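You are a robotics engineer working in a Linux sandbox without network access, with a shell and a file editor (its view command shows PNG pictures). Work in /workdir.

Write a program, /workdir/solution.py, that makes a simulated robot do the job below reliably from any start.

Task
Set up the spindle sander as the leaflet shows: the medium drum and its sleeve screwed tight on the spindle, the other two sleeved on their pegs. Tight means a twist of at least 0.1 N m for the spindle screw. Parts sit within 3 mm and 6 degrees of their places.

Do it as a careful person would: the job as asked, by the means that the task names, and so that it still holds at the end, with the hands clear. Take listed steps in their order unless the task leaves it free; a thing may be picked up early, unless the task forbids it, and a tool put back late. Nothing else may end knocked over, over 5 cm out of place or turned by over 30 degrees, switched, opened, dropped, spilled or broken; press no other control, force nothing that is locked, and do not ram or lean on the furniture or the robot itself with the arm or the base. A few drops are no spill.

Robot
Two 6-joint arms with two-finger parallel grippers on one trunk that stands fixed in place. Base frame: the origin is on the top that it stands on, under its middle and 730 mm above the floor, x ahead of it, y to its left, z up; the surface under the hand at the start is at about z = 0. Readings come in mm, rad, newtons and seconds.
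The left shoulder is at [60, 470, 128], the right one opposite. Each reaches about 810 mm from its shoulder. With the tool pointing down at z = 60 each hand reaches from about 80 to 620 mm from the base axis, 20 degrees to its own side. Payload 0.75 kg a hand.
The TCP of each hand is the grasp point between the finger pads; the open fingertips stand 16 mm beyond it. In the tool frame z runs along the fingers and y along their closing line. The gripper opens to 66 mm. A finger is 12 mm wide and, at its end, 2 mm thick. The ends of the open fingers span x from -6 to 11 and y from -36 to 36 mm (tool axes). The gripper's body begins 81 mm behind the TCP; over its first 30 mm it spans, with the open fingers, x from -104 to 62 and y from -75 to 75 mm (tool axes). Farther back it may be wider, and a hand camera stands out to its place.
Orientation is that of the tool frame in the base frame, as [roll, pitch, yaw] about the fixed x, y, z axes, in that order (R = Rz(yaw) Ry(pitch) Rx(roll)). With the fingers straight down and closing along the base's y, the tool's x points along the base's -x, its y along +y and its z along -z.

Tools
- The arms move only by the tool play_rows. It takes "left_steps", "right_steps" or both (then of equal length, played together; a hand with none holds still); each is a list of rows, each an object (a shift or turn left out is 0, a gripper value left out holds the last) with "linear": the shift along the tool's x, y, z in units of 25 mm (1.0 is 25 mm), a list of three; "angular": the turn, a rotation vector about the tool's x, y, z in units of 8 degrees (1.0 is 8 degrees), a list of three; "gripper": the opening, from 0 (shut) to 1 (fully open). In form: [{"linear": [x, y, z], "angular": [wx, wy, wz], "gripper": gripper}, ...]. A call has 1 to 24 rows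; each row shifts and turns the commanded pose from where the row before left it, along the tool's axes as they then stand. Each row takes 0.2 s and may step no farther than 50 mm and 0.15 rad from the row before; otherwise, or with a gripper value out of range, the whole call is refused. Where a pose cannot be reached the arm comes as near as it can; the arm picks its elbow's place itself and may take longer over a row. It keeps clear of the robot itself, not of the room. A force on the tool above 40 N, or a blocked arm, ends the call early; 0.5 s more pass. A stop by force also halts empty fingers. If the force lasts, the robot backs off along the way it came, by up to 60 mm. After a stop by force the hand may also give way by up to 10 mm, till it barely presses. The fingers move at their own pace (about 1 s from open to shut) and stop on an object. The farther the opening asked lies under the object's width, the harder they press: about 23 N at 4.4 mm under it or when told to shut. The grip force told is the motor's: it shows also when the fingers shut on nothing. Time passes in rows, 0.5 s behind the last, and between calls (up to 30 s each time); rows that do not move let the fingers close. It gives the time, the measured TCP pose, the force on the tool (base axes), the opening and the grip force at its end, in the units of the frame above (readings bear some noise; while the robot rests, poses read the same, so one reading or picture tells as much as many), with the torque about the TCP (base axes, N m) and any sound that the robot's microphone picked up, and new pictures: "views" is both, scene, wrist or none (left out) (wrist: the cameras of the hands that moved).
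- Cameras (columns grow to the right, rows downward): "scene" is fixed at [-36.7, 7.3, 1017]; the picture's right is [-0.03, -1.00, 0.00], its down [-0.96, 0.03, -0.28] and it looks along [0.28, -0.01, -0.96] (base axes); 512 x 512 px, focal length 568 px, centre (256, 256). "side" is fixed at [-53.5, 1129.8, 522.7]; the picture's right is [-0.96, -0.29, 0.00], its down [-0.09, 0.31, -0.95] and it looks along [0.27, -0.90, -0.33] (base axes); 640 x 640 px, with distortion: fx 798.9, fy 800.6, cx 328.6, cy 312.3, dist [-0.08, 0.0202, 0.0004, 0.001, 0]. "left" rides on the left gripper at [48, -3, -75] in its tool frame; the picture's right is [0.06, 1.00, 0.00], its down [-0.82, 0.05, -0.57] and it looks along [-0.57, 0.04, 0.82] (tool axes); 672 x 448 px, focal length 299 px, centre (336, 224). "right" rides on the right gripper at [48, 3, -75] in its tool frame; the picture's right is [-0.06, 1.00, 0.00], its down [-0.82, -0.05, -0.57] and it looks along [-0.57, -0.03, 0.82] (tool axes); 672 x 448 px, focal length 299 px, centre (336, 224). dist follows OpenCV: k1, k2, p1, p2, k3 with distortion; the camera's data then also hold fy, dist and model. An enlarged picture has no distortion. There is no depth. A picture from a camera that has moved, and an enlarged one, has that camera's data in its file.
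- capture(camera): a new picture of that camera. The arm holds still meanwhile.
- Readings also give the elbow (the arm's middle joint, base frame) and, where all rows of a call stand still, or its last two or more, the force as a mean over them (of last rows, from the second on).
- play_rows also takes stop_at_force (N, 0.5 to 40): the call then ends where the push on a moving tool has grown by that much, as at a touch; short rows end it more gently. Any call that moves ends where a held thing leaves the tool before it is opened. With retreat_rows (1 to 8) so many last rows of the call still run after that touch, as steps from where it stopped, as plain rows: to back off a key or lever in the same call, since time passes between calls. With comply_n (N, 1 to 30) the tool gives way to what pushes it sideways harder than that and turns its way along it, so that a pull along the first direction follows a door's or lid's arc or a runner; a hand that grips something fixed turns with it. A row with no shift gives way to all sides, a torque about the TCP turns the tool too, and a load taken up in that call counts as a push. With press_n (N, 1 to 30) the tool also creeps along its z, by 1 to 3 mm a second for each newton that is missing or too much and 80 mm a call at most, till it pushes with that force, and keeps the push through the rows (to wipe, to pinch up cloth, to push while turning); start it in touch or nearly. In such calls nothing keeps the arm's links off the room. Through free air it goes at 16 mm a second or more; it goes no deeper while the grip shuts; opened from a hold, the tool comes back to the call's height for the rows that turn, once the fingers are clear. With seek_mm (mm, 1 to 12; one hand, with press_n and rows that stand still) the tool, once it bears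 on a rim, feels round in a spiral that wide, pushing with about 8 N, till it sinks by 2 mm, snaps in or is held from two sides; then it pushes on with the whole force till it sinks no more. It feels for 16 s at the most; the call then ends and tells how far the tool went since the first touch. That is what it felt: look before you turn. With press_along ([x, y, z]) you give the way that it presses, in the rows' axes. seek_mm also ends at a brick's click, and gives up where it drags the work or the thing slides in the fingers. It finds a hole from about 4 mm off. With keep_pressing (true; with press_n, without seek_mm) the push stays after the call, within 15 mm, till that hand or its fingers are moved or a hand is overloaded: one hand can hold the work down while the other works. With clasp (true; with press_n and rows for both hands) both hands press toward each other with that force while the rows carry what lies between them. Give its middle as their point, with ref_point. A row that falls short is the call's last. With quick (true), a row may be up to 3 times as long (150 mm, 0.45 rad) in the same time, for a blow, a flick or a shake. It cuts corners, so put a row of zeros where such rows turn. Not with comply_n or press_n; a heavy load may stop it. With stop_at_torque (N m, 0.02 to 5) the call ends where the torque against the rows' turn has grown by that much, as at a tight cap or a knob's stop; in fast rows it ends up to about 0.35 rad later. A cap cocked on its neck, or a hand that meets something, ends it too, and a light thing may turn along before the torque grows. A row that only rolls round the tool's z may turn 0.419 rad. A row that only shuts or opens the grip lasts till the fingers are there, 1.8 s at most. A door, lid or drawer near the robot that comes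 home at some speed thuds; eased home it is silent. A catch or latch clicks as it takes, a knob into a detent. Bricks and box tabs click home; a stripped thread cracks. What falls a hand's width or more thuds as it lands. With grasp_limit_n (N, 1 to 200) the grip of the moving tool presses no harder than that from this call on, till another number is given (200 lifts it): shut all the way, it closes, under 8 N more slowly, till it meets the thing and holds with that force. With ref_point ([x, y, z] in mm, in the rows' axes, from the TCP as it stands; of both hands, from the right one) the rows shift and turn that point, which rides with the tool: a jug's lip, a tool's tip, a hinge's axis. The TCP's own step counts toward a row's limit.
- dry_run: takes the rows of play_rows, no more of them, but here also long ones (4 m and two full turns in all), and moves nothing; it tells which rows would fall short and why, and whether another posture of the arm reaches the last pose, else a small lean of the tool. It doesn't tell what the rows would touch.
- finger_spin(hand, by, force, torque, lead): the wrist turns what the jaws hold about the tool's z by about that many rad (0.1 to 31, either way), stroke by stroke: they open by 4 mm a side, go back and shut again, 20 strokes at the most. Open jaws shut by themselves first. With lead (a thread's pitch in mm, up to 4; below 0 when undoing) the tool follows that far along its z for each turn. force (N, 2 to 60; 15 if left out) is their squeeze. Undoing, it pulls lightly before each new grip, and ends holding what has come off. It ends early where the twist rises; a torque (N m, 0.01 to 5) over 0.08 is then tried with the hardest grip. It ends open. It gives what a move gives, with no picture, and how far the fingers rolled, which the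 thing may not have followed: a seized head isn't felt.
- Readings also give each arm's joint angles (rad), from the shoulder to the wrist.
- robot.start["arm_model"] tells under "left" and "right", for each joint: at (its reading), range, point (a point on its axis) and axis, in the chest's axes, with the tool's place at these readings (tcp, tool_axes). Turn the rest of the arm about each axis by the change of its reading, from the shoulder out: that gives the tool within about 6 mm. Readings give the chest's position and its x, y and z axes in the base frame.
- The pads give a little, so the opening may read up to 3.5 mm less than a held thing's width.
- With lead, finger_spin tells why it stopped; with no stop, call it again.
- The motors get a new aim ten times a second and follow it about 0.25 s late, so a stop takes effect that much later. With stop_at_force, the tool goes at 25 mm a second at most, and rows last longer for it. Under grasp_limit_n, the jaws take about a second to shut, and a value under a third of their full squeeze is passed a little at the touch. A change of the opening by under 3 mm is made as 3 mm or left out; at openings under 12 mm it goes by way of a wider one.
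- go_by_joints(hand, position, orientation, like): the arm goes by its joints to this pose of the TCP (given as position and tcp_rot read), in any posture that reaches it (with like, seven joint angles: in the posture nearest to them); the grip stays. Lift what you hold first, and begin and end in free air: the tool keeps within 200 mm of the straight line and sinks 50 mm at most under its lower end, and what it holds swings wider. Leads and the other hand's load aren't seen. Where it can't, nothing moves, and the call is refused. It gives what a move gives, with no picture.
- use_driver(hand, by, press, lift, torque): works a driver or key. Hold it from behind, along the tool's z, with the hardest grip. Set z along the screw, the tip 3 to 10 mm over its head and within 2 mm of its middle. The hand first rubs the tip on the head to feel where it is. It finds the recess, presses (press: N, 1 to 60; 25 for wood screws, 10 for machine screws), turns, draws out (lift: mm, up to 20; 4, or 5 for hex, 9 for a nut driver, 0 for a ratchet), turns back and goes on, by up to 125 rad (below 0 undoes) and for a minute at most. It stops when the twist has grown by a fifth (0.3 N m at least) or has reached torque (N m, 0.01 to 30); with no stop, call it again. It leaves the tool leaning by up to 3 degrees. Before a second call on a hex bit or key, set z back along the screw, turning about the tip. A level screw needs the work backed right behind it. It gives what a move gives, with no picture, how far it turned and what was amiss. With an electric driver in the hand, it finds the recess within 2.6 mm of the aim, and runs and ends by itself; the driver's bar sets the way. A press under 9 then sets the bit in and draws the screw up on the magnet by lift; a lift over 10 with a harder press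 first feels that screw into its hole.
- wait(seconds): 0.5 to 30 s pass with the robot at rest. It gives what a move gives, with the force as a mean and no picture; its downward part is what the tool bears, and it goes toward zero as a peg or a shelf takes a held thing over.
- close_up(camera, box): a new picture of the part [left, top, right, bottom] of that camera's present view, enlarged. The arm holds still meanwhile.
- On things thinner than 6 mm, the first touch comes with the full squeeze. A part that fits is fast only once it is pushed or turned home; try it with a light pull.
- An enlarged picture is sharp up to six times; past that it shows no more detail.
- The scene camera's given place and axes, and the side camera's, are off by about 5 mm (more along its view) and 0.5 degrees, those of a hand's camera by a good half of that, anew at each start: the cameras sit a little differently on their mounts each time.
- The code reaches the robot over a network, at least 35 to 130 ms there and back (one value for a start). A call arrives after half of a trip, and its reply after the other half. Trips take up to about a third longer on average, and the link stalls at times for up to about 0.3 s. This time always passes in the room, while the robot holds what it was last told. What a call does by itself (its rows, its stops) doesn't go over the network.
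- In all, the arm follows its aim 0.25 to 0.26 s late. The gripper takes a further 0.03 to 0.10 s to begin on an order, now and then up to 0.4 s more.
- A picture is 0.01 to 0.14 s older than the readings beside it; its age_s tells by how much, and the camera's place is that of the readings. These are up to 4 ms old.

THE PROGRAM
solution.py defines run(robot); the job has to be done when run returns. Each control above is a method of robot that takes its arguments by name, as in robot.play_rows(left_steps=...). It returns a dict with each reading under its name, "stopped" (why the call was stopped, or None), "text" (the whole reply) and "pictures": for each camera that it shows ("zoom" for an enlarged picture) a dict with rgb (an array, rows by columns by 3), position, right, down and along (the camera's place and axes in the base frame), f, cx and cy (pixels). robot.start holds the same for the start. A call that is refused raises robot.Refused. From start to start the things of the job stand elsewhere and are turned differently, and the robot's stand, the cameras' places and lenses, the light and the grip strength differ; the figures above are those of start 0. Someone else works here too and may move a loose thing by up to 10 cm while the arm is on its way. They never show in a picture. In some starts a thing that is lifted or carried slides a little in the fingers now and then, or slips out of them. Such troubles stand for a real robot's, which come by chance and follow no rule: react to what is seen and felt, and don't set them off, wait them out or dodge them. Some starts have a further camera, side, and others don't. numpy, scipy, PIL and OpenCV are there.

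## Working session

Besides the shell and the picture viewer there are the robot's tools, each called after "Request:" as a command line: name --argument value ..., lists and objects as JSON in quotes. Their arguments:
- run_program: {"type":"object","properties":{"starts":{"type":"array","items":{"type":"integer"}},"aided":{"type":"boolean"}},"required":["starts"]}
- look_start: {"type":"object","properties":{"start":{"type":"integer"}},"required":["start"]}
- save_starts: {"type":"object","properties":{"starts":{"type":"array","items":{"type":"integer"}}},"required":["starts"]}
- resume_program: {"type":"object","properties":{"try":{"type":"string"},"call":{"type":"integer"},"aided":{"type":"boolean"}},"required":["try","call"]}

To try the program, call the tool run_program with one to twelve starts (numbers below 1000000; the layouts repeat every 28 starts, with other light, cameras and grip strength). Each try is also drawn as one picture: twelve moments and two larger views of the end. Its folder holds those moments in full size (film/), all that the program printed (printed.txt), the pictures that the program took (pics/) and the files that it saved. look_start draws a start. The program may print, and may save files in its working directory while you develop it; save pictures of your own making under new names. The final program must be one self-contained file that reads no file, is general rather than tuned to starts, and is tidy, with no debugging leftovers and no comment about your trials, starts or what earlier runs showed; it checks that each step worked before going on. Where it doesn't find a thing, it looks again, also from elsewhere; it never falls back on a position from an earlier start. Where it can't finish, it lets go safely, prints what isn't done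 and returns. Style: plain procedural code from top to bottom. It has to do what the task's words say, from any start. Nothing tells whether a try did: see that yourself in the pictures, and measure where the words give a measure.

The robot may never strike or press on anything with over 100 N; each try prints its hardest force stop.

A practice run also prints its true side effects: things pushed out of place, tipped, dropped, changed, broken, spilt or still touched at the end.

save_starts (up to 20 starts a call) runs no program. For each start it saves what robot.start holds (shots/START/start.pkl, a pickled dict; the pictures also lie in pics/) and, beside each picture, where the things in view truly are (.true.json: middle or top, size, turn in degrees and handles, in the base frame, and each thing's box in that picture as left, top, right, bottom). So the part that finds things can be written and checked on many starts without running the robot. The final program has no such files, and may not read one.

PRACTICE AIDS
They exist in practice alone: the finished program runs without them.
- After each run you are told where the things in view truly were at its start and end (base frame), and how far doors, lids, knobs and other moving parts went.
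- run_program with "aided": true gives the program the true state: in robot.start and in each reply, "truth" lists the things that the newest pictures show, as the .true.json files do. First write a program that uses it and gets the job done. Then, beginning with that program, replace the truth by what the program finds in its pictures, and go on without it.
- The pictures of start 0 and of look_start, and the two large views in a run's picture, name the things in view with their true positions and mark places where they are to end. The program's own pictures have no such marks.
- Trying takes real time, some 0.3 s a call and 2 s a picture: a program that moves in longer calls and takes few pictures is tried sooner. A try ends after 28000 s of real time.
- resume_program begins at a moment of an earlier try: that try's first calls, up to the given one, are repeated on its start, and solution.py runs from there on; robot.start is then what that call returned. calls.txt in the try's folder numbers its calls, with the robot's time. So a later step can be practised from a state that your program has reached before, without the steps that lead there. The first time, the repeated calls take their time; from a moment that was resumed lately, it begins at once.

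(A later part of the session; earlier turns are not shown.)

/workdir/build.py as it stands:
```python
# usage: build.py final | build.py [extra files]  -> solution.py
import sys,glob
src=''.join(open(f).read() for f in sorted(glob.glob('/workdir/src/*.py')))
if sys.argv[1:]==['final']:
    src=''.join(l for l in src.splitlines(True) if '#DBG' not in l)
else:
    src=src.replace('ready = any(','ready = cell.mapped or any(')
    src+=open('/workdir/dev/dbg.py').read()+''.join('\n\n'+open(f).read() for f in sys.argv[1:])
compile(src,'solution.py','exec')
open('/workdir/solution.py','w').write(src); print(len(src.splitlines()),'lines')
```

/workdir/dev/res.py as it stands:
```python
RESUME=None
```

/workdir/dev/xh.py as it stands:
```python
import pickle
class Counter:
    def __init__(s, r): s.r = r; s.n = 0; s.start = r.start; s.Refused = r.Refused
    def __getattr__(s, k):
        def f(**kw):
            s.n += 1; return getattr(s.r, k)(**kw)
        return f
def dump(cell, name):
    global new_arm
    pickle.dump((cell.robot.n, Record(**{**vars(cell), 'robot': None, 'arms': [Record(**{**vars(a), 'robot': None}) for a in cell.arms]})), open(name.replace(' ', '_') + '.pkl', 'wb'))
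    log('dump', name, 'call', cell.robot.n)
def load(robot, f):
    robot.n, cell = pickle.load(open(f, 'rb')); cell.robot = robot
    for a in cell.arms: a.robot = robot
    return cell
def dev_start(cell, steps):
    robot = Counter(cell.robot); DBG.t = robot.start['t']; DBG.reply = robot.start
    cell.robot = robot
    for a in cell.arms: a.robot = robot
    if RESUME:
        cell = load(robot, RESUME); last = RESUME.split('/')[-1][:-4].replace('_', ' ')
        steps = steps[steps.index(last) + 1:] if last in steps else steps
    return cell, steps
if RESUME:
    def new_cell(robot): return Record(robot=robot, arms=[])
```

```bash
cd /workdir && rm -rf src_056 && cp -r src src_056 && python3 build.py final && python3 dev/lint.py 2>/dev/null; python3 build.py dev/res.py dev/xh.py
```

```text
2505 lines
unused ['run']
board_edges unused {'eye'}
leaflet_edges unused {'eye'}
fit_mount unused {'eye'}
sink unused {'step'}
find_socket unused {'eye'}
press_driver unused {'spell'}
drive_screw unused {'step'}
run UNDEFINED {'refusal'}
0 debug traces
2635 lines
```

Request:
run_program --starts '[216,217,218,219,220,221,222,223,224,225,226,233]'

```text
start 216: the program ran to its end; ended at 1219 s after 689 calls; force stops 0; side effects: none; picture: runs/056_start216/film.png
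truly, at the start (base frame, mm): spindle sander middle [389.0, 21.0, 82.0], turned -179.0 degrees; bottom washer middle [391.0, 175.0, 23.0], turned -89.0 degrees; medium rubber drum middle [510.0, 333.0, 47.0], turned -82.0 degrees; medium sanding sleeve middle [433.0, 333.0, 47.0], turned 14.0 degrees; small rubber drum middle [361.0, -320.0, 47.0], turned 139.0 degrees; small sanding sleeve middle [223.0, -254.0, 47.0], turned -83.0 degrees; large rubber drum middle [327.0, -105.0, 47.0], turned 102.0 degrees; large sanding sleeve middle [443.0, -226.0, 47.0], turned 34.0 degrees; throat ring middle [385.0, 260.0, 26.0], turned -89.0 degrees; clamp disc middle [218.0, -108.0, 17.0], turned 61.0 degrees; spindle screw middle [489.0, 175.0, 16.0], turned 26.0 degrees; spindle sander board middle [358.0, -15.0, 12.0], turned -89.0 degrees; electric cross screwdriver middle [461.0, -353.0, 171.0], turned -89.0 degrees; way bar (green end pushed in: it drives in; red: o middle [457.0, -353.0, 120.0], slid to 5.0 (shut -5.0, open 5.0); electric cross screwdriver shaft middle [462.0, -354.0, 67.0], turned to -0.0 degrees (shut 0.0, open 360.0); tool block middle [462.0, -354.0, 47.0], turned -89.0 degrees
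truly, at the end (base frame, mm): spindle sander middle [390.0, 21.0, 82.0], turned -179.0 degrees; bottom washer middle [437.0, 22.0, 76.0], turned -49.0 degrees; medium rubber drum middle [437.0, 22.0, 114.0], turned -3.0 degrees; medium sanding sleeve middle [437.0, 23.0, 113.0], turned 57.0 degrees; small rubber drum middle [300.0, 65.0, 63.0], turned -69.0 degrees; small sanding sleeve middle [300.0, 65.0, 63.0], turned -143.0 degrees; large rubber drum middle [302.0, -13.0, 63.0], turned 35.0 degrees; large sanding sleeve middle [302.0, -12.0, 63.0], turned -47.0 degrees; throat ring middle [438.0, 22.0, 78.0], turned 98.0 degrees; clamp disc middle [437.0, 22.0, 153.0], turned 75.0 degrees; spindle screw middle [437.0, 22.0, 149.0], turned -98.0 degrees; electric cross screwdriver middle [459.0, -356.0, 171.0], turned -90.0 degrees; way bar (green end pushed in: it drives in; red: o middle [454.0, -356.0, 121.0], slid to 5.0 (shut -5.0, open 5.0); electric cross screwdriver shaft middle [459.0, -355.0, 67.0], turned to -2416.3 degrees (shut 0.0, open 360.0); tool block middle [458.0, -355.0, 47.0], turned -90.0 degrees
truly, parts that move: way bar (green end pushed in: it drives in; red: o slides from -5 (shut) to 5 (open) mm: 5 at the start, 5 to 5 on the way, 5 at the end; electric cross screwdriver shaft turns from 0 (shut) to 360 (open) degrees: -0 at the start, -2416.3 to 0.2 on the way, -2416.3 at the end
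The clamp disc slipped out of the fingers.
The small drum slipped out of the fingers.
The sander is set up.

start 217: the program ran to its end; ended at 961 s after 547 calls; force stops 0; side effects: none; picture: runs/056_start217/film.png
truly, at the start (base frame, mm): spindle sander middle [162.0, -67.0, 79.0], turned -105.0 degrees; bottom washer middle [366.0, 107.0, 23.0], turned -89.0 degrees; medium rubber drum middle [289.0, 159.0, 47.0], turned 19.0 degrees; medium sanding sleeve middle [440.0, 240.0, 47.0], turned -12.0 degrees; small rubber drum middle [387.0, -119.0, 47.0], turned 63.0 degrees; small sanding sleeve middle [367.0, -359.0, 47.0], turned 32.0 degrees; large rubber drum middle [407.0, -182.0, 47.0], turned -72.0 degrees; large sanding sleeve middle [319.0, -287.0, 47.0], turned 126.0 degrees; throat ring middle [360.0, 192.0, 26.0], turned -89.0 degrees; clamp disc middle [212.0, -282.0, 17.0], turned -20.0 degrees; spindle screw middle [459.0, -87.0, 16.0], turned -47.0 degrees; spindle sander board middle [333.0, -84.0, 12.0], turned -89.0 degrees; electric cross screwdriver middle [437.0, -422.0, 171.0], turned -89.0 degrees; spindle sander leaflet middle [616.0, -149.0, 133.0], turned -91.0 degrees; way bar (green end pushed in: it drives in; red: o middle [432.0, -422.0, 120.0], slid to 5.0 (shut -5.0, open 5.0); electric cross screwdriver shaft middle [438.0, -422.0, 67.0], turned to -0.0 degrees (shut 0.0, open 360.0)
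truly, at the end (base frame, mm): spindle sander middle [162.0, -66.0, 79.0], turned -104.0 degrees; bottom washer middle [174.0, -20.0, 74.0], turned -145.0 degrees; medium rubber drum middle [170.0, -21.0, 112.0], turned -77.0 degrees; medium sanding sleeve middle [169.0, -21.0, 111.0], turned 35.0 degrees; small rubber drum middle [98.0, -142.0, 53.0], turned -165.0 degrees; small sanding sleeve middle [98.0, -142.0, 52.0], turned 38.0 degrees; large rubber drum middle [173.0, -160.0, 62.0], turned -103.0 degrees; large sanding sleeve middle [173.0, -160.0, 61.0], turned 85.0 degrees; throat ring middle [173.0, -20.0, 76.0], turned -98.0 degrees; clamp disc middle [166.0, -20.0, 151.0], turned -7.0 degrees; spindle screw middle [165.0, -20.0, 147.0], turned -149.0 degrees; electric cross screwdriver middle [437.0, -422.0, 171.0], turned -75.0 degrees; way bar (green end pushed in: it drives in; red: o middle [432.0, -423.0, 121.0], slid to 5.0 (shut -5.0, open 5.0); electric cross screwdriver shaft middle [436.0, -422.0, 67.0], turned to -2643.7 degrees (shut 0.0, open 360.0); tool block middle [435.0, -422.0, 47.0], turned -89.0 degrees
truly, parts that move: way bar (green end pushed in: it drives in; red: o slides from -5 (shut) to 5 (open) mm: 5 at the start, 5 to 5 on the way, 5 at the end; electric cross screwdriver shaft turns from 0 (shut) to 360 (open) degrees: -0 at the start, -2643.7 to -0 on the way, -2643.7 at the end
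The sander is set up.

start 218: the program ran to its end; ended at 872 s after 542 calls; force stops 0; side effects: none; picture: runs/056_start218/film.png
truly, at the start (base frame, mm): spindle sander middle [286.0, -37.0, 82.0], turned -89.0 degrees; bottom washer middle [356.0, 158.0, 23.0], turned -89.0 degrees; medium rubber drum middle [523.0, 319.0, 19.0], turned 91.0 degrees; medium sanding sleeve middle [263.0, 245.0, 47.0], turned -163.0 degrees; small rubber drum middle [123.0, -126.0, 13.0], turned -89.0 degrees; small sanding sleeve middle [338.0, -241.0, 47.0], turned -53.0 degrees; large rubber drum middle [248.0, -322.0, 47.0], turned -119.0 degrees; large sanding sleeve middle [411.0, -254.0, 47.0], turned 94.0 degrees; throat ring middle [349.0, 243.0, 26.0], turned -89.0 degrees; clamp disc middle [175.0, -264.0, 17.0], turned -142.0 degrees; spindle screw middle [233.0, 191.0, 16.0], turned -87.0 degrees; spindle sander board middle [326.0, -33.0, 12.0], turned -89.0 degrees; spindle sander leaflet middle [614.0, -103.0, 133.0], turned -90.0 degrees; electric cross screwdriver middle [433.0, -370.0, 171.0], turned -89.0 degrees; way bar (green end pushed in: it drives in; red: o middle [429.0, -370.0, 120.0], slid to 5.0 (shut -5.0, open 5.0); electric cross screwdriver shaft middle [434.0, -370.0, 67.0], turned to -0.0 degrees (shut 0.0, open 360.0)
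truly, at the end (base frame, mm): spindle sander middle [286.0, -36.0, 82.0], turned -89.0 degrees; bottom washer middle [286.0, 11.0, 76.0], turned -94.0 degrees; medium rubber drum middle [286.0, 11.0, 114.0], turned 174.0 degrees; medium sanding sleeve middle [285.0, 11.0, 113.0], turned -158.0 degrees; small rubber drum middle [243.0, -126.0, 63.0], turned 100.0 degrees; small sanding sleeve middle [243.0, -126.0, 63.0], turned 84.0 degrees; large rubber drum middle [320.0, -125.0, 63.0], turned -81.0 degrees; large sanding sleeve middle [321.0, -125.0, 63.0], turned 20.0 degrees; throat ring middle [285.0, 12.0, 78.0], turned -62.0 degrees; clamp disc middle [286.0, 11.0, 153.0], turned -26.0 degrees; spindle screw middle [285.0, 11.0, 149.0], turned -105.0 degrees; electric cross screwdriver middle [433.0, -372.0, 171.0], turned -89.0 degrees; way bar (green end pushed in: it drives in; red: o middle [427.0, -371.0, 121.0], slid to 5.0 (shut -5.0, open 5.0); electric cross screwdriver shaft middle [430.0, -371.0, 67.0], turned to -2500.1 degrees (shut 0.0, open 360.0); tool block middle [430.0, -371.0, 47.0], turned -89.0 degrees
truly, parts that move: way bar (green end pushed in: it drives in; red: o slides from -5 (shut) to 5 (open) mm: 5 at the start, 5 to 5 on the way, 5 at the end; electric cross screwdriver shaft turns from 0 (shut) to 360 (open) degrees: -0 at the start, -2500.1 to -0 on the way, -2500.1 at the end
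The sander is set up.

start 219: the program ran to its end; ended at 889 s after 522 calls; force stops 0; side effects: none; picture: runs/056_start219/film.png
truly, at the start (base frame, mm): spindle sander middle [217.0, -97.0, 82.0], turned 73.0 degrees; bottom washer middle [395.0, 204.0, 23.0], turned -89.0 degrees; medium rubber drum middle [298.0, 196.0, 47.0], turned 60.0 degrees; medium sanding sleeve middle [375.0, 385.0, 47.0], turned -26.0 degrees; small rubber drum middle [458.0, 51.0, 47.0], turned -6.0 degrees; small sanding sleeve middle [397.0, -319.0, 47.0], turned -105.0 degrees; large rubber drum middle [423.0, 121.0, 47.0], turned -135.0 degrees; large sanding sleeve middle [421.0, -220.0, 47.0], turned 162.0 degrees; throat ring middle [389.0, 289.0, 26.0], turned -89.0 degrees; clamp disc middle [466.0, -6.0, 17.0], turned 35.0 degrees; spindle screw middle [350.0, 85.0, 16.0], turned 15.0 degrees; electric cross screwdriver middle [468.0, -324.0, 171.0], turned -89.0 degrees; spindle sander board middle [364.0, 14.0, 12.0], turned -89.0 degrees; way bar (green end pushed in: it drives in; red: o middle [464.0, -324.0, 120.0], slid to 5.0 (shut -5.0, open 5.0); tool block middle [470.0, -324.0, 47.0], turned -89.0 degrees; spindle sander leaflet middle [661.0, 37.0, 133.0], turned -93.0 degrees
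truly, at the end (base frame, mm): spindle sander middle [216.0, -97.0, 82.0], turned 73.0 degrees; bottom washer middle [202.0, -142.0, 74.0], turned -87.0 degrees; medium rubber drum middle [197.0, -143.0, 111.0], turned 128.0 degrees; medium sanding sleeve middle [197.0, -143.0, 111.0], turned 129.0 degrees; small rubber drum middle [288.0, -25.0, 72.0], turned -64.0 degrees; small sanding sleeve middle [288.0, -25.0, 72.0], turned 39.0 degrees; large rubber drum middle [214.0, -1.0, 64.0], turned -172.0 degrees; large sanding sleeve middle [213.0, -1.0, 64.0], turned -57.0 degrees; throat ring middle [201.0, -143.0, 76.0], turned -110.0 degrees; clamp disc middle [193.0, -143.0, 150.0], turned 101.0 degrees; spindle screw middle [194.0, -143.0, 147.0], turned 82.0 degrees; electric cross screwdriver middle [468.0, -327.0, 171.0], turned -90.0 degrees; way bar (green end pushed in: it drives in; red: o middle [462.0, -326.0, 121.0], slid to 5.0 (shut -5.0, open 5.0); electric cross screwdriver shaft middle [467.0, -325.0, 67.0], turned to -2418.5 degrees (shut 0.0, open 360.0); tool block middle [466.0, -325.0, 47.0], turned -89.0 degrees
truly, parts that move: way bar (green end pushed in: it drives in; red: o slides from -5 (shut) to 5 (open) mm: 5 at the start, 5 to 5 on the way, 5 at the end; electric cross screwdriver shaft turns from 0 (shut) to 360 (open) degrees: -0 at the start, -2418.8 to -0 on the way, -2418.5 at the end
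The sander is set up.

start 220: the program ran to its end; ended at 911 s after 551 calls; force stops 0; side effects: none; picture: runs/056_start220/film.png
truly, at the start (base frame, mm): spindle sander middle [325.0, -75.0, 82.0], turned -87.0 degrees; bottom washer middle [389.0, 121.0, 23.0], turned -87.0 degrees; medium rubber drum middle [288.0, 216.0, 47.0], turned 63.0 degrees; medium sanding sleeve middle [503.0, 241.0, 47.0], turned -110.0 degrees; small rubber drum middle [355.0, -328.0, 47.0], turned 132.0 degrees; small sanding sleeve middle [510.0, -47.0, 47.0], turned 23.0 degrees; large rubber drum middle [388.0, -418.0, 47.0], turned 123.0 degrees; large sanding sleeve middle [479.0, -216.0, 47.0], turned -107.0 degrees; throat ring middle [379.0, 206.0, 26.0], turned -87.0 degrees; clamp disc middle [283.0, -342.0, 17.0], turned 105.0 degrees; spindle screw middle [214.0, -15.0, 16.0], turned -136.0 degrees; spindle sander board middle [365.0, -70.0, 12.0], turned -87.0 degrees; electric cross screwdriver middle [483.0, -404.0, 171.0], turned -87.0 degrees; way bar (green end pushed in: it drives in; red: o middle [479.0, -404.0, 120.0], slid to 5.0 (shut -5.0, open 5.0); electric cross screwdriver shaft middle [484.0, -404.0, 67.0], turned to -0.0 degrees (shut 0.0, open 360.0); tool block middle [485.0, -404.0, 47.0], turned -87.0 degrees
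truly, at the end (base frame, mm): spindle sander middle [325.0, -75.0, 82.0], turned -87.0 degrees; bottom washer middle [323.0, -28.0, 76.0], turned -45.0 degrees; medium rubber drum middle [323.0, -28.0, 114.0], turned 101.0 degrees; medium sanding sleeve middle [323.0, -28.0, 113.0], turned -161.0 degrees; small rubber drum middle [285.0, -166.0, 63.0], turned 154.0 degrees; small sanding sleeve middle [285.0, -166.0, 63.0], turned 11.0 degrees; large rubber drum middle [363.0, -163.0, 63.0], turned 154.0 degrees; large sanding sleeve middle [362.0, -163.0, 63.0], turned -73.0 degrees; throat ring middle [322.0, -28.0, 78.0], turned -126.0 degrees; clamp disc middle [323.0, -28.0, 153.0], turned 137.0 degrees; spindle screw middle [323.0, -28.0, 149.0], turned -111.0 degrees; electric cross screwdriver middle [478.0, -402.0, 171.0], turned -88.0 degrees; way bar (green end pushed in: it drives in; red: o middle [474.0, -403.0, 120.0], slid to 5.0 (shut -5.0, open 5.0); electric cross screwdriver shaft middle [480.0, -404.0, 67.0], turned to -2386.9 degrees (shut 0.0, open 360.0); tool block middle [480.0, -404.0, 47.0], turned -87.0 degrees
truly, parts that move: way bar (green end pushed in: it drives in; red: o slides from -5 (shut) to 5 (open) mm: 5 at the start, 5 to 5 on the way, 5 at the end; electric cross screwdriver shaft turns from 0 (shut) to 360 (open) degrees: -0 at the start, -2387 to 0.6 on the way, -2386.9 at the end
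The large drum slipped out of the fingers.
The sander is set up.

start 221: the program ran to its end; ended at 1187 s after 686 calls; force stops 0; side effects: none; picture: runs/056_start221/film.png
truly, at the start (base frame, mm): spindle sander middle [221.0, -29.0, 82.0], turned 109.0 degrees; bottom washer middle [393.0, 198.0, 23.0], turned -91.0 degrees; medium rubber drum middle [378.0, 380.0, 47.0], turned -150.0 degrees; medium sanding sleeve middle [505.0, 363.0, 47.0], turned 26.0 degrees; small rubber drum middle [432.0, -78.0, 47.0], turned -48.0 degrees; small sanding sleeve middle [570.0, -266.0, 15.0], turned -92.0 degrees; large rubber drum middle [445.0, 59.0, 47.0], turned 90.0 degrees; large sanding sleeve middle [419.0, -175.0, 47.0], turned -177.0 degrees; throat ring middle [390.0, 283.0, 26.0], turned -91.0 degrees; clamp disc middle [331.0, -294.0, 17.0], turned -101.0 degrees; spindle screw middle [522.0, -60.0, 4.0], turned 24.0 degrees; spindle sander board middle [355.0, 9.0, 12.0], turned -91.0 degrees; electric cross screwdriver middle [448.0, -333.0, 171.0], turned -91.0 degrees; way bar (green end pushed in: it drives in; red: o middle [443.0, -333.0, 120.0], slid to 5.0 (shut -5.0, open 5.0); electric cross screwdriver shaft middle [448.0, -333.0, 67.0], turned to -0.0 degrees (shut 0.0, open 360.0); tool block middle [449.0, -333.0, 47.0], turned -91.0 degrees
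truly, at the end (base frame, mm): spindle sander middle [221.0, -29.0, 82.0], turned 109.0 degrees; bottom washer middle [237.0, -73.0, 76.0], turned 19.0 degrees; medium rubber drum middle [237.0, -73.0, 114.0], turned -52.0 degrees; medium sanding sleeve middle [237.0, -74.0, 113.0], turned 108.0 degrees; small rubber drum middle [235.0, 70.0, 63.0], turned -66.0 degrees; small sanding sleeve middle [235.0, 70.0, 63.0], turned 11.0 degrees; large rubber drum middle [162.0, 45.0, 63.0], turned 72.0 degrees; large sanding sleeve middle [162.0, 45.0, 63.0], turned 125.0 degrees; throat ring middle [237.0, -74.0, 78.0], turned 13.0 degrees; clamp disc middle [237.0, -73.0, 153.0], turned -59.0 degrees; electric cross screwdriver middle [447.0, -334.0, 171.0], turned -91.0 degrees; way bar (green end pushed in: it drives in; red: o middle [441.0, -334.0, 121.0], slid to 5.0 (shut -5.0, open 5.0); electric cross screwdriver shaft middle [446.0, -334.0, 67.0], turned to -2474.7 degrees (shut 0.0, open 360.0); tool block middle [446.0, -333.0, 47.0], turned -91.0 degrees
truly, parts that move: way bar (green end pushed in: it drives in; red: o slides from -5 (shut) to 5 (open) mm: 5 at the start, 5 to 5 on the way, 5 at the end; electric cross screwdriver shaft turns from 0 (shut) to 360 (open) degrees: -0 at the start, -2474.9 to 0.4 on the way, -2474.7 at the end
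The screw slipped out of the fingers.
The sander is set up.

start 222: the program ran to its end; ended at 1120 s after 603 calls; force stops 0; side effects: none; picture: runs/056_start222/film.png
truly, at the start (base frame, mm): spindle sander middle [212.0, -246.0, 82.0], turned 108.0 degrees; bottom washer middle [372.0, 177.0, 23.0], turned -88.0 degrees; medium rubber drum middle [450.0, 342.0, 47.0], turned -43.0 degrees; medium sanding sleeve middle [311.0, 129.0, 47.0], turned -91.0 degrees; small rubber drum middle [375.0, 31.0, 47.0], turned -171.0 degrees; small sanding sleeve middle [454.0, 3.0, 47.0], turned -171.0 degrees; large rubber drum middle [380.0, -163.0, 47.0], turned -120.0 degrees; large sanding sleeve middle [464.0, -230.0, 47.0], turned -88.0 degrees; throat ring middle [364.0, 262.0, 26.0], turned -88.0 degrees; clamp disc middle [433.0, -54.0, 17.0], turned -5.0 degrees; spindle screw middle [294.0, 230.0, 16.0], turned 144.0 degrees; electric cross screwdriver middle [457.0, -350.0, 171.0], turned -88.0 degrees; spindle sander board middle [345.0, -14.0, 12.0], turned -88.0 degrees; way bar (green end pushed in: it drives in; red: o middle [453.0, -350.0, 120.0], slid to 5.0 (shut -5.0, open 5.0); electric cross screwdriver shaft middle [458.0, -350.0, 67.0], turned to -0.0 degrees (shut 0.0, open 360.0); tool block middle [458.0, -350.0, 47.0], turned -88.0 degrees
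truly, at the end (base frame, mm): spindle sander middle [212.0, -246.0, 82.0], turned 108.0 degrees; bottom washer middle [227.0, -291.0, 76.0], turned -64.0 degrees; medium rubber drum middle [227.0, -292.0, 114.0], turned -97.0 degrees; medium sanding sleeve middle [227.0, -291.0, 113.0], turned -65.0 degrees; small rubber drum middle [228.0, -146.0, 63.0], turned 147.0 degrees; small sanding sleeve middle [228.0, -146.0, 63.0], turned 147.0 degrees; large rubber drum middle [155.0, -170.0, 63.0], turned 160.0 degrees; large sanding sleeve middle [155.0, -170.0, 63.0], turned -153.0 degrees; throat ring middle [227.0, -291.0, 78.0], turned -138.0 degrees; clamp disc middle [226.0, -291.0, 153.0], turned -58.0 degrees; spindle screw middle [227.0, -291.0, 149.0], turned 149.0 degrees; electric cross screwdriver middle [454.0, -349.0, 171.0], turned -87.0 degrees; way bar (green end pushed in: it drives in; red: o middle [449.0, -350.0, 121.0], slid to 5.0 (shut -5.0, open 5.0); electric cross screwdriver shaft middle [454.0, -350.0, 67.0], turned to -2380.6 degrees (shut 0.0, open 360.0); tool block middle [453.0, -350.0, 47.0], turned -87.0 degrees
truly, parts that move: way bar (green end pushed in: it drives in; red: o slides from -5 (shut) to 5 (open) mm: 5 at the start, 5 to 5 on the way, 5 at the end; electric cross screwdriver shaft turns from 0 (shut) to 360 (open) degrees: -0 at the start, -2380.6 to -0 on the way, -2380.6 at the end
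The sander is set up.

start 223: the program ran to its end; ended at 877 s after 494 calls; force stops 0; side effects: none; picture: runs/056_start223/film.png
truly, at the start (base frame, mm): spindle sander middle [228.0, -10.0, 80.0], turned 176.0 degrees; bottom washer middle [370.0, 180.0, 23.0], turned -85.0 degrees; medium rubber drum middle [441.0, 233.0, 47.0], turned 157.0 degrees; medium sanding sleeve middle [225.0, 180.0, 47.0], turned 152.0 degrees; small rubber drum middle [254.0, -278.0, 47.0], turned -172.0 degrees; small sanding sleeve middle [379.0, -127.0, 47.0], turned 100.0 degrees; large rubber drum middle [484.0, -228.0, 47.0], turned 119.0 degrees; large sanding sleeve middle [423.0, 3.0, 47.0], turned -97.0 degrees; throat ring middle [357.0, 264.0, 26.0], turned -85.0 degrees; clamp disc middle [299.0, -148.0, 17.0], turned 73.0 degrees; spindle screw middle [419.0, 291.0, 16.0], turned 77.0 degrees; spindle sander board middle [352.0, -12.0, 12.0], turned -85.0 degrees; electric cross screwdriver middle [482.0, -341.0, 171.0], turned -85.0 degrees; way bar (green end pushed in: it drives in; red: o middle [477.0, -342.0, 120.0], slid to 5.0 (shut -5.0, open 5.0); electric cross screwdriver shaft middle [483.0, -341.0, 67.0], turned to -0.0 degrees (shut 0.0, open 360.0); tool block middle [483.0, -342.0, 47.0], turned -85.0 degrees
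truly, at the end (base frame, mm): spindle sander middle [228.0, -10.0, 80.0], turned 176.0 degrees; bottom washer middle [275.0, -13.0, 75.0], turned -69.0 degrees; medium rubber drum middle [274.0, -13.0, 113.0], turned 99.0 degrees; medium sanding sleeve middle [275.0, -13.0, 112.0], turned 127.0 degrees; small rubber drum middle [143.0, 41.0, 59.0], turned -154.0 degrees; small sanding sleeve middle [143.0, 41.0, 58.0], turned -148.0 degrees; large rubber drum middle [138.0, -36.0, 59.0], turned 51.0 degrees; large sanding sleeve middle [138.0, -36.0, 58.0], turned -162.0 degrees; throat ring middle [275.0, -13.0, 77.0], turned 0.0 degrees; clamp disc middle [274.0, -14.0, 152.0], turned -140.0 degrees; spindle screw middle [274.0, -14.0, 148.0], turned -115.0 degrees; electric cross screwdriver middle [478.0, -344.0, 171.0], turned -85.0 degrees; way bar (green end pushed in: it drives in; red: o middle [474.0, -344.0, 120.0], slid to 5.0 (shut -5.0, open 5.0); electric cross screwdriver shaft middle [480.0, -343.0, 67.0], turned to -2400.6 degrees (shut 0.0, open 360.0); tool block middle [480.0, -342.0, 47.0], turned -85.0 degrees
truly, parts that move: way bar (green end pushed in: it drives in; red: o slides from -5 (shut) to 5 (open) mm: 5 at the start, 5 to 5 on the way, 5 at the end; electric cross screwdriver shaft turns from 0 (shut) to 360 (open) degrees: -0 at the start, -2400.6 to -0 on the way, -2400.6 at the end
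The sander is set up.

start 224: the program ran to its end; ended at 806 s after 484 calls; force stops 0; side effects: none; picture: runs/056_start224/film.png
truly, at the start (base frame, mm): spindle sander middle [281.0, -39.0, 82.0], turned -89.0 degrees; bottom washer middle [354.0, 155.0, 23.0], turned -89.0 degrees; medium rubber drum middle [425.0, -26.0, 47.0], turned 12.0 degrees; medium sanding sleeve middle [310.0, 324.0, 47.0], turned -42.0 degrees; small rubber drum middle [164.0, -151.0, 47.0], turned 176.0 degrees; small sanding sleeve middle [293.0, -229.0, 47.0], turned 69.0 degrees; large rubber drum middle [180.0, -250.0, 47.0], turned 97.0 degrees; large sanding sleeve middle [416.0, -250.0, 47.0], turned -121.0 degrees; throat ring middle [348.0, 239.0, 26.0], turned -89.0 degrees; clamp disc middle [266.0, -321.0, 17.0], turned 31.0 degrees; spindle screw middle [266.0, 268.0, 16.0], turned 11.0 degrees; spindle sander board middle [321.0, -36.0, 12.0], turned -89.0 degrees; electric cross screwdriver middle [424.0, -374.0, 171.0], turned -89.0 degrees; way bar (green end pushed in: it drives in; red: o middle [419.0, -374.0, 120.0], slid to 5.0 (shut -5.0, open 5.0); spindle sander leaflet middle [600.0, 17.0, 133.0], turned -91.0 degrees; electric cross screwdriver shaft middle [425.0, -375.0, 67.0], turned to -0.0 degrees (shut 0.0, open 360.0)
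truly, at the end (base frame, mm): spindle sander middle [281.0, -39.0, 82.0], turned -89.0 degrees; bottom washer middle [281.0, 9.0, 76.0], turned -129.0 degrees; medium rubber drum middle [281.0, 9.0, 114.0], turned 19.0 degrees; medium sanding sleeve middle [281.0, 9.0, 113.0], turned -61.0 degrees; small rubber drum middle [237.0, -129.0, 63.0], turned -163.0 degrees; small sanding sleeve middle [237.0, -129.0, 63.0], turned 38.0 degrees; large rubber drum middle [315.0, -128.0, 63.0], turned 107.0 degrees; large sanding sleeve middle [315.0, -128.0, 63.0], turned -113.0 degrees; throat ring middle [280.0, 9.0, 78.0], turned -83.0 degrees; clamp disc middle [281.0, 8.0, 153.0], turned -115.0 degrees; spindle screw middle [280.0, 9.0, 149.0], turned -139.0 degrees; electric cross screwdriver middle [423.0, -373.0, 171.0], turned -91.0 degrees; way bar (green end pushed in: it drives in; red: o middle [417.0, -374.0, 121.0], slid to 5.0 (shut -5.0, open 5.0); electric cross screwdriver shaft middle [422.0, -375.0, 67.0], turned to -2336.3 degrees (shut 0.0, open 360.0); tool block middle [421.0, -375.0, 47.0], turned -89.0 degrees
truly, parts that move: way bar (green end pushed in: it drives in; red: o slides from -5 (shut) to 5 (open) mm: 5 at the start, 5 to 5 on the way, 5 at the end; electric cross screwdriver shaft turns from 0 (shut) to 360 (open) degrees: -0 at the start, -2336.3 to 0.8 on the way, -2336.3 at the end
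The sander is set up.

start 225: the program ran to its end; ended at 826 s after 488 calls; force stops 0; side effects: none; picture: runs/056_start225/film.png
truly, at the start (base frame, mm): spindle sander middle [179.0, 50.0, 80.0], turned -80.0 degrees; bottom washer middle [358.0, 212.0, 23.0], turned -90.0 degrees; medium rubber drum middle [342.0, 46.0, 47.0], turned -95.0 degrees; medium sanding sleeve middle [234.0, 245.0, 47.0], turned -39.0 degrees; small rubber drum middle [164.0, -136.0, 47.0], turned -31.0 degrees; small sanding sleeve middle [283.0, -169.0, 47.0], turned -25.0 degrees; large rubber drum middle [234.0, -257.0, 47.0], turned 125.0 degrees; large sanding sleeve middle [357.0, -213.0, 47.0], turned 116.0 degrees; throat ring middle [354.0, 297.0, 26.0], turned -90.0 degrees; clamp disc middle [421.0, 18.0, 17.0], turned 1.0 degrees; spindle screw middle [410.0, 339.0, 16.0], turned -92.0 degrees; spindle sander board middle [322.0, 22.0, 12.0], turned -90.0 degrees; electric cross screwdriver middle [419.0, -318.0, 171.0], turned -90.0 degrees; way bar (green end pushed in: it drives in; red: o middle [414.0, -318.0, 120.0], slid to 5.0 (shut -5.0, open 5.0); spindle sander leaflet middle [613.0, -12.0, 133.0], turned -93.0 degrees; tool block middle [420.0, -318.0, 47.0], turned -90.0 degrees
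truly, at the end (base frame, mm): spindle sander middle [178.0, 50.0, 80.0], turned -80.0 degrees; bottom washer middle [170.0, 97.0, 74.0], turned 114.0 degrees; medium rubber drum middle [167.0, 96.0, 111.0], turned -55.0 degrees; medium sanding sleeve middle [167.0, 96.0, 111.0], turned 35.0 degrees; small rubber drum middle [151.0, -45.0, 59.0], turned 7.0 degrees; small sanding sleeve middle [150.0, -45.0, 59.0], turned -58.0 degrees; large rubber drum middle [226.0, -33.0, 64.0], turned 152.0 degrees; large sanding sleeve middle [226.0, -33.0, 64.0], turned 32.0 degrees; throat ring middle [170.0, 97.0, 76.0], turned -102.0 degrees; clamp disc middle [165.0, 97.0, 150.0], turned 33.0 degrees; spindle screw middle [165.0, 97.0, 147.0], turned -98.0 degrees; electric cross screwdriver middle [414.0, -317.0, 171.0], turned -91.0 degrees; way bar (green end pushed in: it drives in; red: o middle [410.0, -317.0, 120.0], slid to 5.0 (shut -5.0, open 5.0); tool block middle [416.0, -319.0, 47.0], turned -90.0 degrees
truly, parts that move: way bar (green end pushed in: it drives in; red: o slides from -5 (shut) to 5 (open) mm: 5 at the start, 5 to 5 on the way, 5 at the end; electric cross screwdriver shaft turns from 0 (shut) to 360 (open) degrees: 0.1 at the start, -2395 to 0.1 on the way, -2395 at the end
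The sander is set up.

start 226: the program ran to its end; ended at 910 s after 510 calls; force stops 0; side effects: none; picture: runs/056_start226/film.png
truly, at the start (base frame, mm): spindle sander middle [208.0, 17.0, 80.0], turned 96.0 degrees; bottom washer middle [368.0, 205.0, 23.0], turned -85.0 degrees; medium rubber drum middle [288.0, 362.0, 47.0], turned 85.0 degrees; medium sanding sleeve middle [533.0, 383.0, 21.0], turned -87.0 degrees; small rubber drum middle [478.0, 116.0, 47.0], turned -100.0 degrees; small sanding sleeve middle [274.0, -272.0, 47.0], turned -48.0 degrees; large rubber drum middle [466.0, -74.0, 47.0], turned 118.0 degrees; large sanding sleeve middle [451.0, 13.0, 47.0], turned -38.0 degrees; throat ring middle [356.0, 289.0, 26.0], turned -85.0 degrees; clamp disc middle [369.0, -177.0, 17.0], turned 121.0 degrees; spindle screw middle [212.0, 220.0, 16.0], turned 129.0 degrees; electric cross screwdriver middle [474.0, -318.0, 171.0], turned -85.0 degrees; way bar (green end pushed in: it drives in; red: o middle [469.0, -318.0, 120.0], slid to 5.0 (shut -5.0, open 5.0); electric cross screwdriver shaft middle [475.0, -318.0, 67.0], turned to -0.0 degrees (shut 0.0, open 360.0); tool block middle [475.0, -318.0, 47.0], turned -85.0 degrees
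truly, at the end (base frame, mm): spindle sander middle [208.0, 17.0, 80.0], turned 96.0 degrees; bottom washer middle [213.0, -30.0, 74.0], turned 178.0 degrees; medium rubber drum middle [211.0, -30.0, 112.0], turned 160.0 degrees; medium sanding sleeve middle [211.0, -31.0, 111.0], turned 37.0 degrees; small rubber drum middle [244.0, 110.0, 63.0], turned -77.0 degrees; small sanding sleeve middle [244.0, 110.0, 63.0], turned -74.0 degrees; large rubber drum middle [168.0, 104.0, 60.0], turned 129.0 degrees; large sanding sleeve middle [167.0, 104.0, 59.0], turned -78.0 degrees; throat ring middle [212.0, -30.0, 76.0], turned -25.0 degrees; clamp disc middle [210.0, -31.0, 151.0], turned 162.0 degrees; spindle screw middle [209.0, -31.0, 147.0], turned -124.0 degrees; electric cross screwdriver middle [474.0, -321.0, 171.0], turned -86.0 degrees; way bar (green end pushed in: it drives in; red: o middle [468.0, -320.0, 121.0], slid to 5.0 (shut -5.0, open 5.0); electric cross screwdriver shaft middle [472.0, -319.0, 67.0], turned to -2328.6 degrees (shut 0.0, open 360.0); tool block middle [472.0, -319.0, 47.0], turned -85.0 degrees
truly, parts that move: way bar (green end pushed in: it drives in; red: o slides from -5 (shut) to 5 (open) mm: 5 at the start, 5 to 5 on the way, 5 at the end; electric cross screwdriver shaft turns from 0 (shut) to 360 (open) degrees: -0 at the start, -2328.6 to 0.1 on the way, -2328.6 at the end
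The sander is set up.

start 233: the program ran to its end; ended at 1039 s after 570 calls; force stops 0; side effects: none; picture: runs/056_start233/film.png
truly, at the start (base frame, mm): spindle sander middle [298.0, 33.0, 82.0], turned -90.0 degrees; bottom washer middle [373.0, 225.0, 23.0], turned -90.0 degrees; medium rubber drum middle [320.0, 384.0, 47.0], turned -97.0 degrees; medium sanding sleeve middle [425.0, 48.0, 47.0], turned 174.0 degrees; small rubber drum middle [140.0, -46.0, 13.0], turned 90.0 degrees; small sanding sleeve middle [262.0, -213.0, 47.0], turned -69.0 degrees; large rubber drum middle [444.0, -79.0, 47.0], turned -54.0 degrees; large sanding sleeve middle [466.0, -174.0, 47.0], turned 158.0 degrees; throat ring middle [368.0, 310.0, 26.0], turned -90.0 degrees; clamp disc middle [344.0, -157.0, 17.0], turned 177.0 degrees; spindle screw middle [508.0, 350.0, 4.0], turned -69.0 degrees; electric cross screwdriver middle [437.0, -305.0, 171.0], turned -90.0 degrees; way bar (green end pushed in: it drives in; red: o middle [432.0, -305.0, 120.0], slid to 5.0 (shut -5.0, open 5.0); tool block middle [438.0, -305.0, 47.0], turned -90.0 degrees; spindle sander board middle [338.0, 35.0, 12.0], turned -90.0 degrees; spindle sander leaflet middle [626.0, 92.0, 133.0], turned -90.0 degrees
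truly, at the end (base frame, mm): spindle sander middle [298.0, 32.0, 82.0], turned -90.0 degrees; bottom washer middle [298.0, 80.0, 76.0], turned -66.0 degrees; medium rubber drum middle [298.0, 80.0, 114.0], turned 112.0 degrees; medium sanding sleeve middle [298.0, 80.0, 113.0], turned 131.0 degrees; small rubber drum middle [253.0, -58.0, 63.0], turned -36.0 degrees; small sanding sleeve middle [253.0, -58.0, 63.0], turned -109.0 degrees; large rubber drum middle [329.0, -57.0, 63.0], turned 19.0 degrees; large sanding sleeve middle [329.0, -58.0, 63.0], turned -175.0 degrees; throat ring middle [298.0, 81.0, 78.0], turned -116.0 degrees; clamp disc middle [298.0, 80.0, 153.0], turned -97.0 degrees; spindle screw middle [298.0, 80.0, 149.0], turned -101.0 degrees; electric cross screwdriver middle [436.0, -305.0, 171.0], turned -92.0 degrees; way bar (green end pushed in: it drives in; red: o middle [431.0, -305.0, 121.0], slid to 5.0 (shut -5.0, open 5.0); tool block middle [435.0, -306.0, 47.0], turned -90.0 degrees
truly, parts that move: way bar (green end pushed in: it drives in; red: o slides from -5 (shut) to 5 (open) mm: 5 at the start, 5 to 5 on the way, 5 at the end; electric cross screwdriver shaft turns from 0 (shut) to 360 (open) degrees: -0 at the start, -2373.3 to 0.2 on the way, -2373.3 at the end
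The washer slipped out of the fingers.
The sander is set up.
```

```bash
cd /workdir && python3 build.py final && python3 dev/lint.py 2>/dev/null; wc -l solution.py; grep -n "open(\|pickle\|imwrite\|DBG\|truth" solution.py | head; diff -r src src_056 && echo same
```

```text
2505 lines
unused ['run']
board_edges unused {'eye'}
leaflet_edges unused {'eye'}
fit_mount unused {'eye'}
sink unused {'step'}
find_socket unused {'eye'}
press_driver unused {'spell'}
drive_screw unused {'step'}
run UNDEFINED {'refusal'}
0 debug traces
2505 solution.py
same
```

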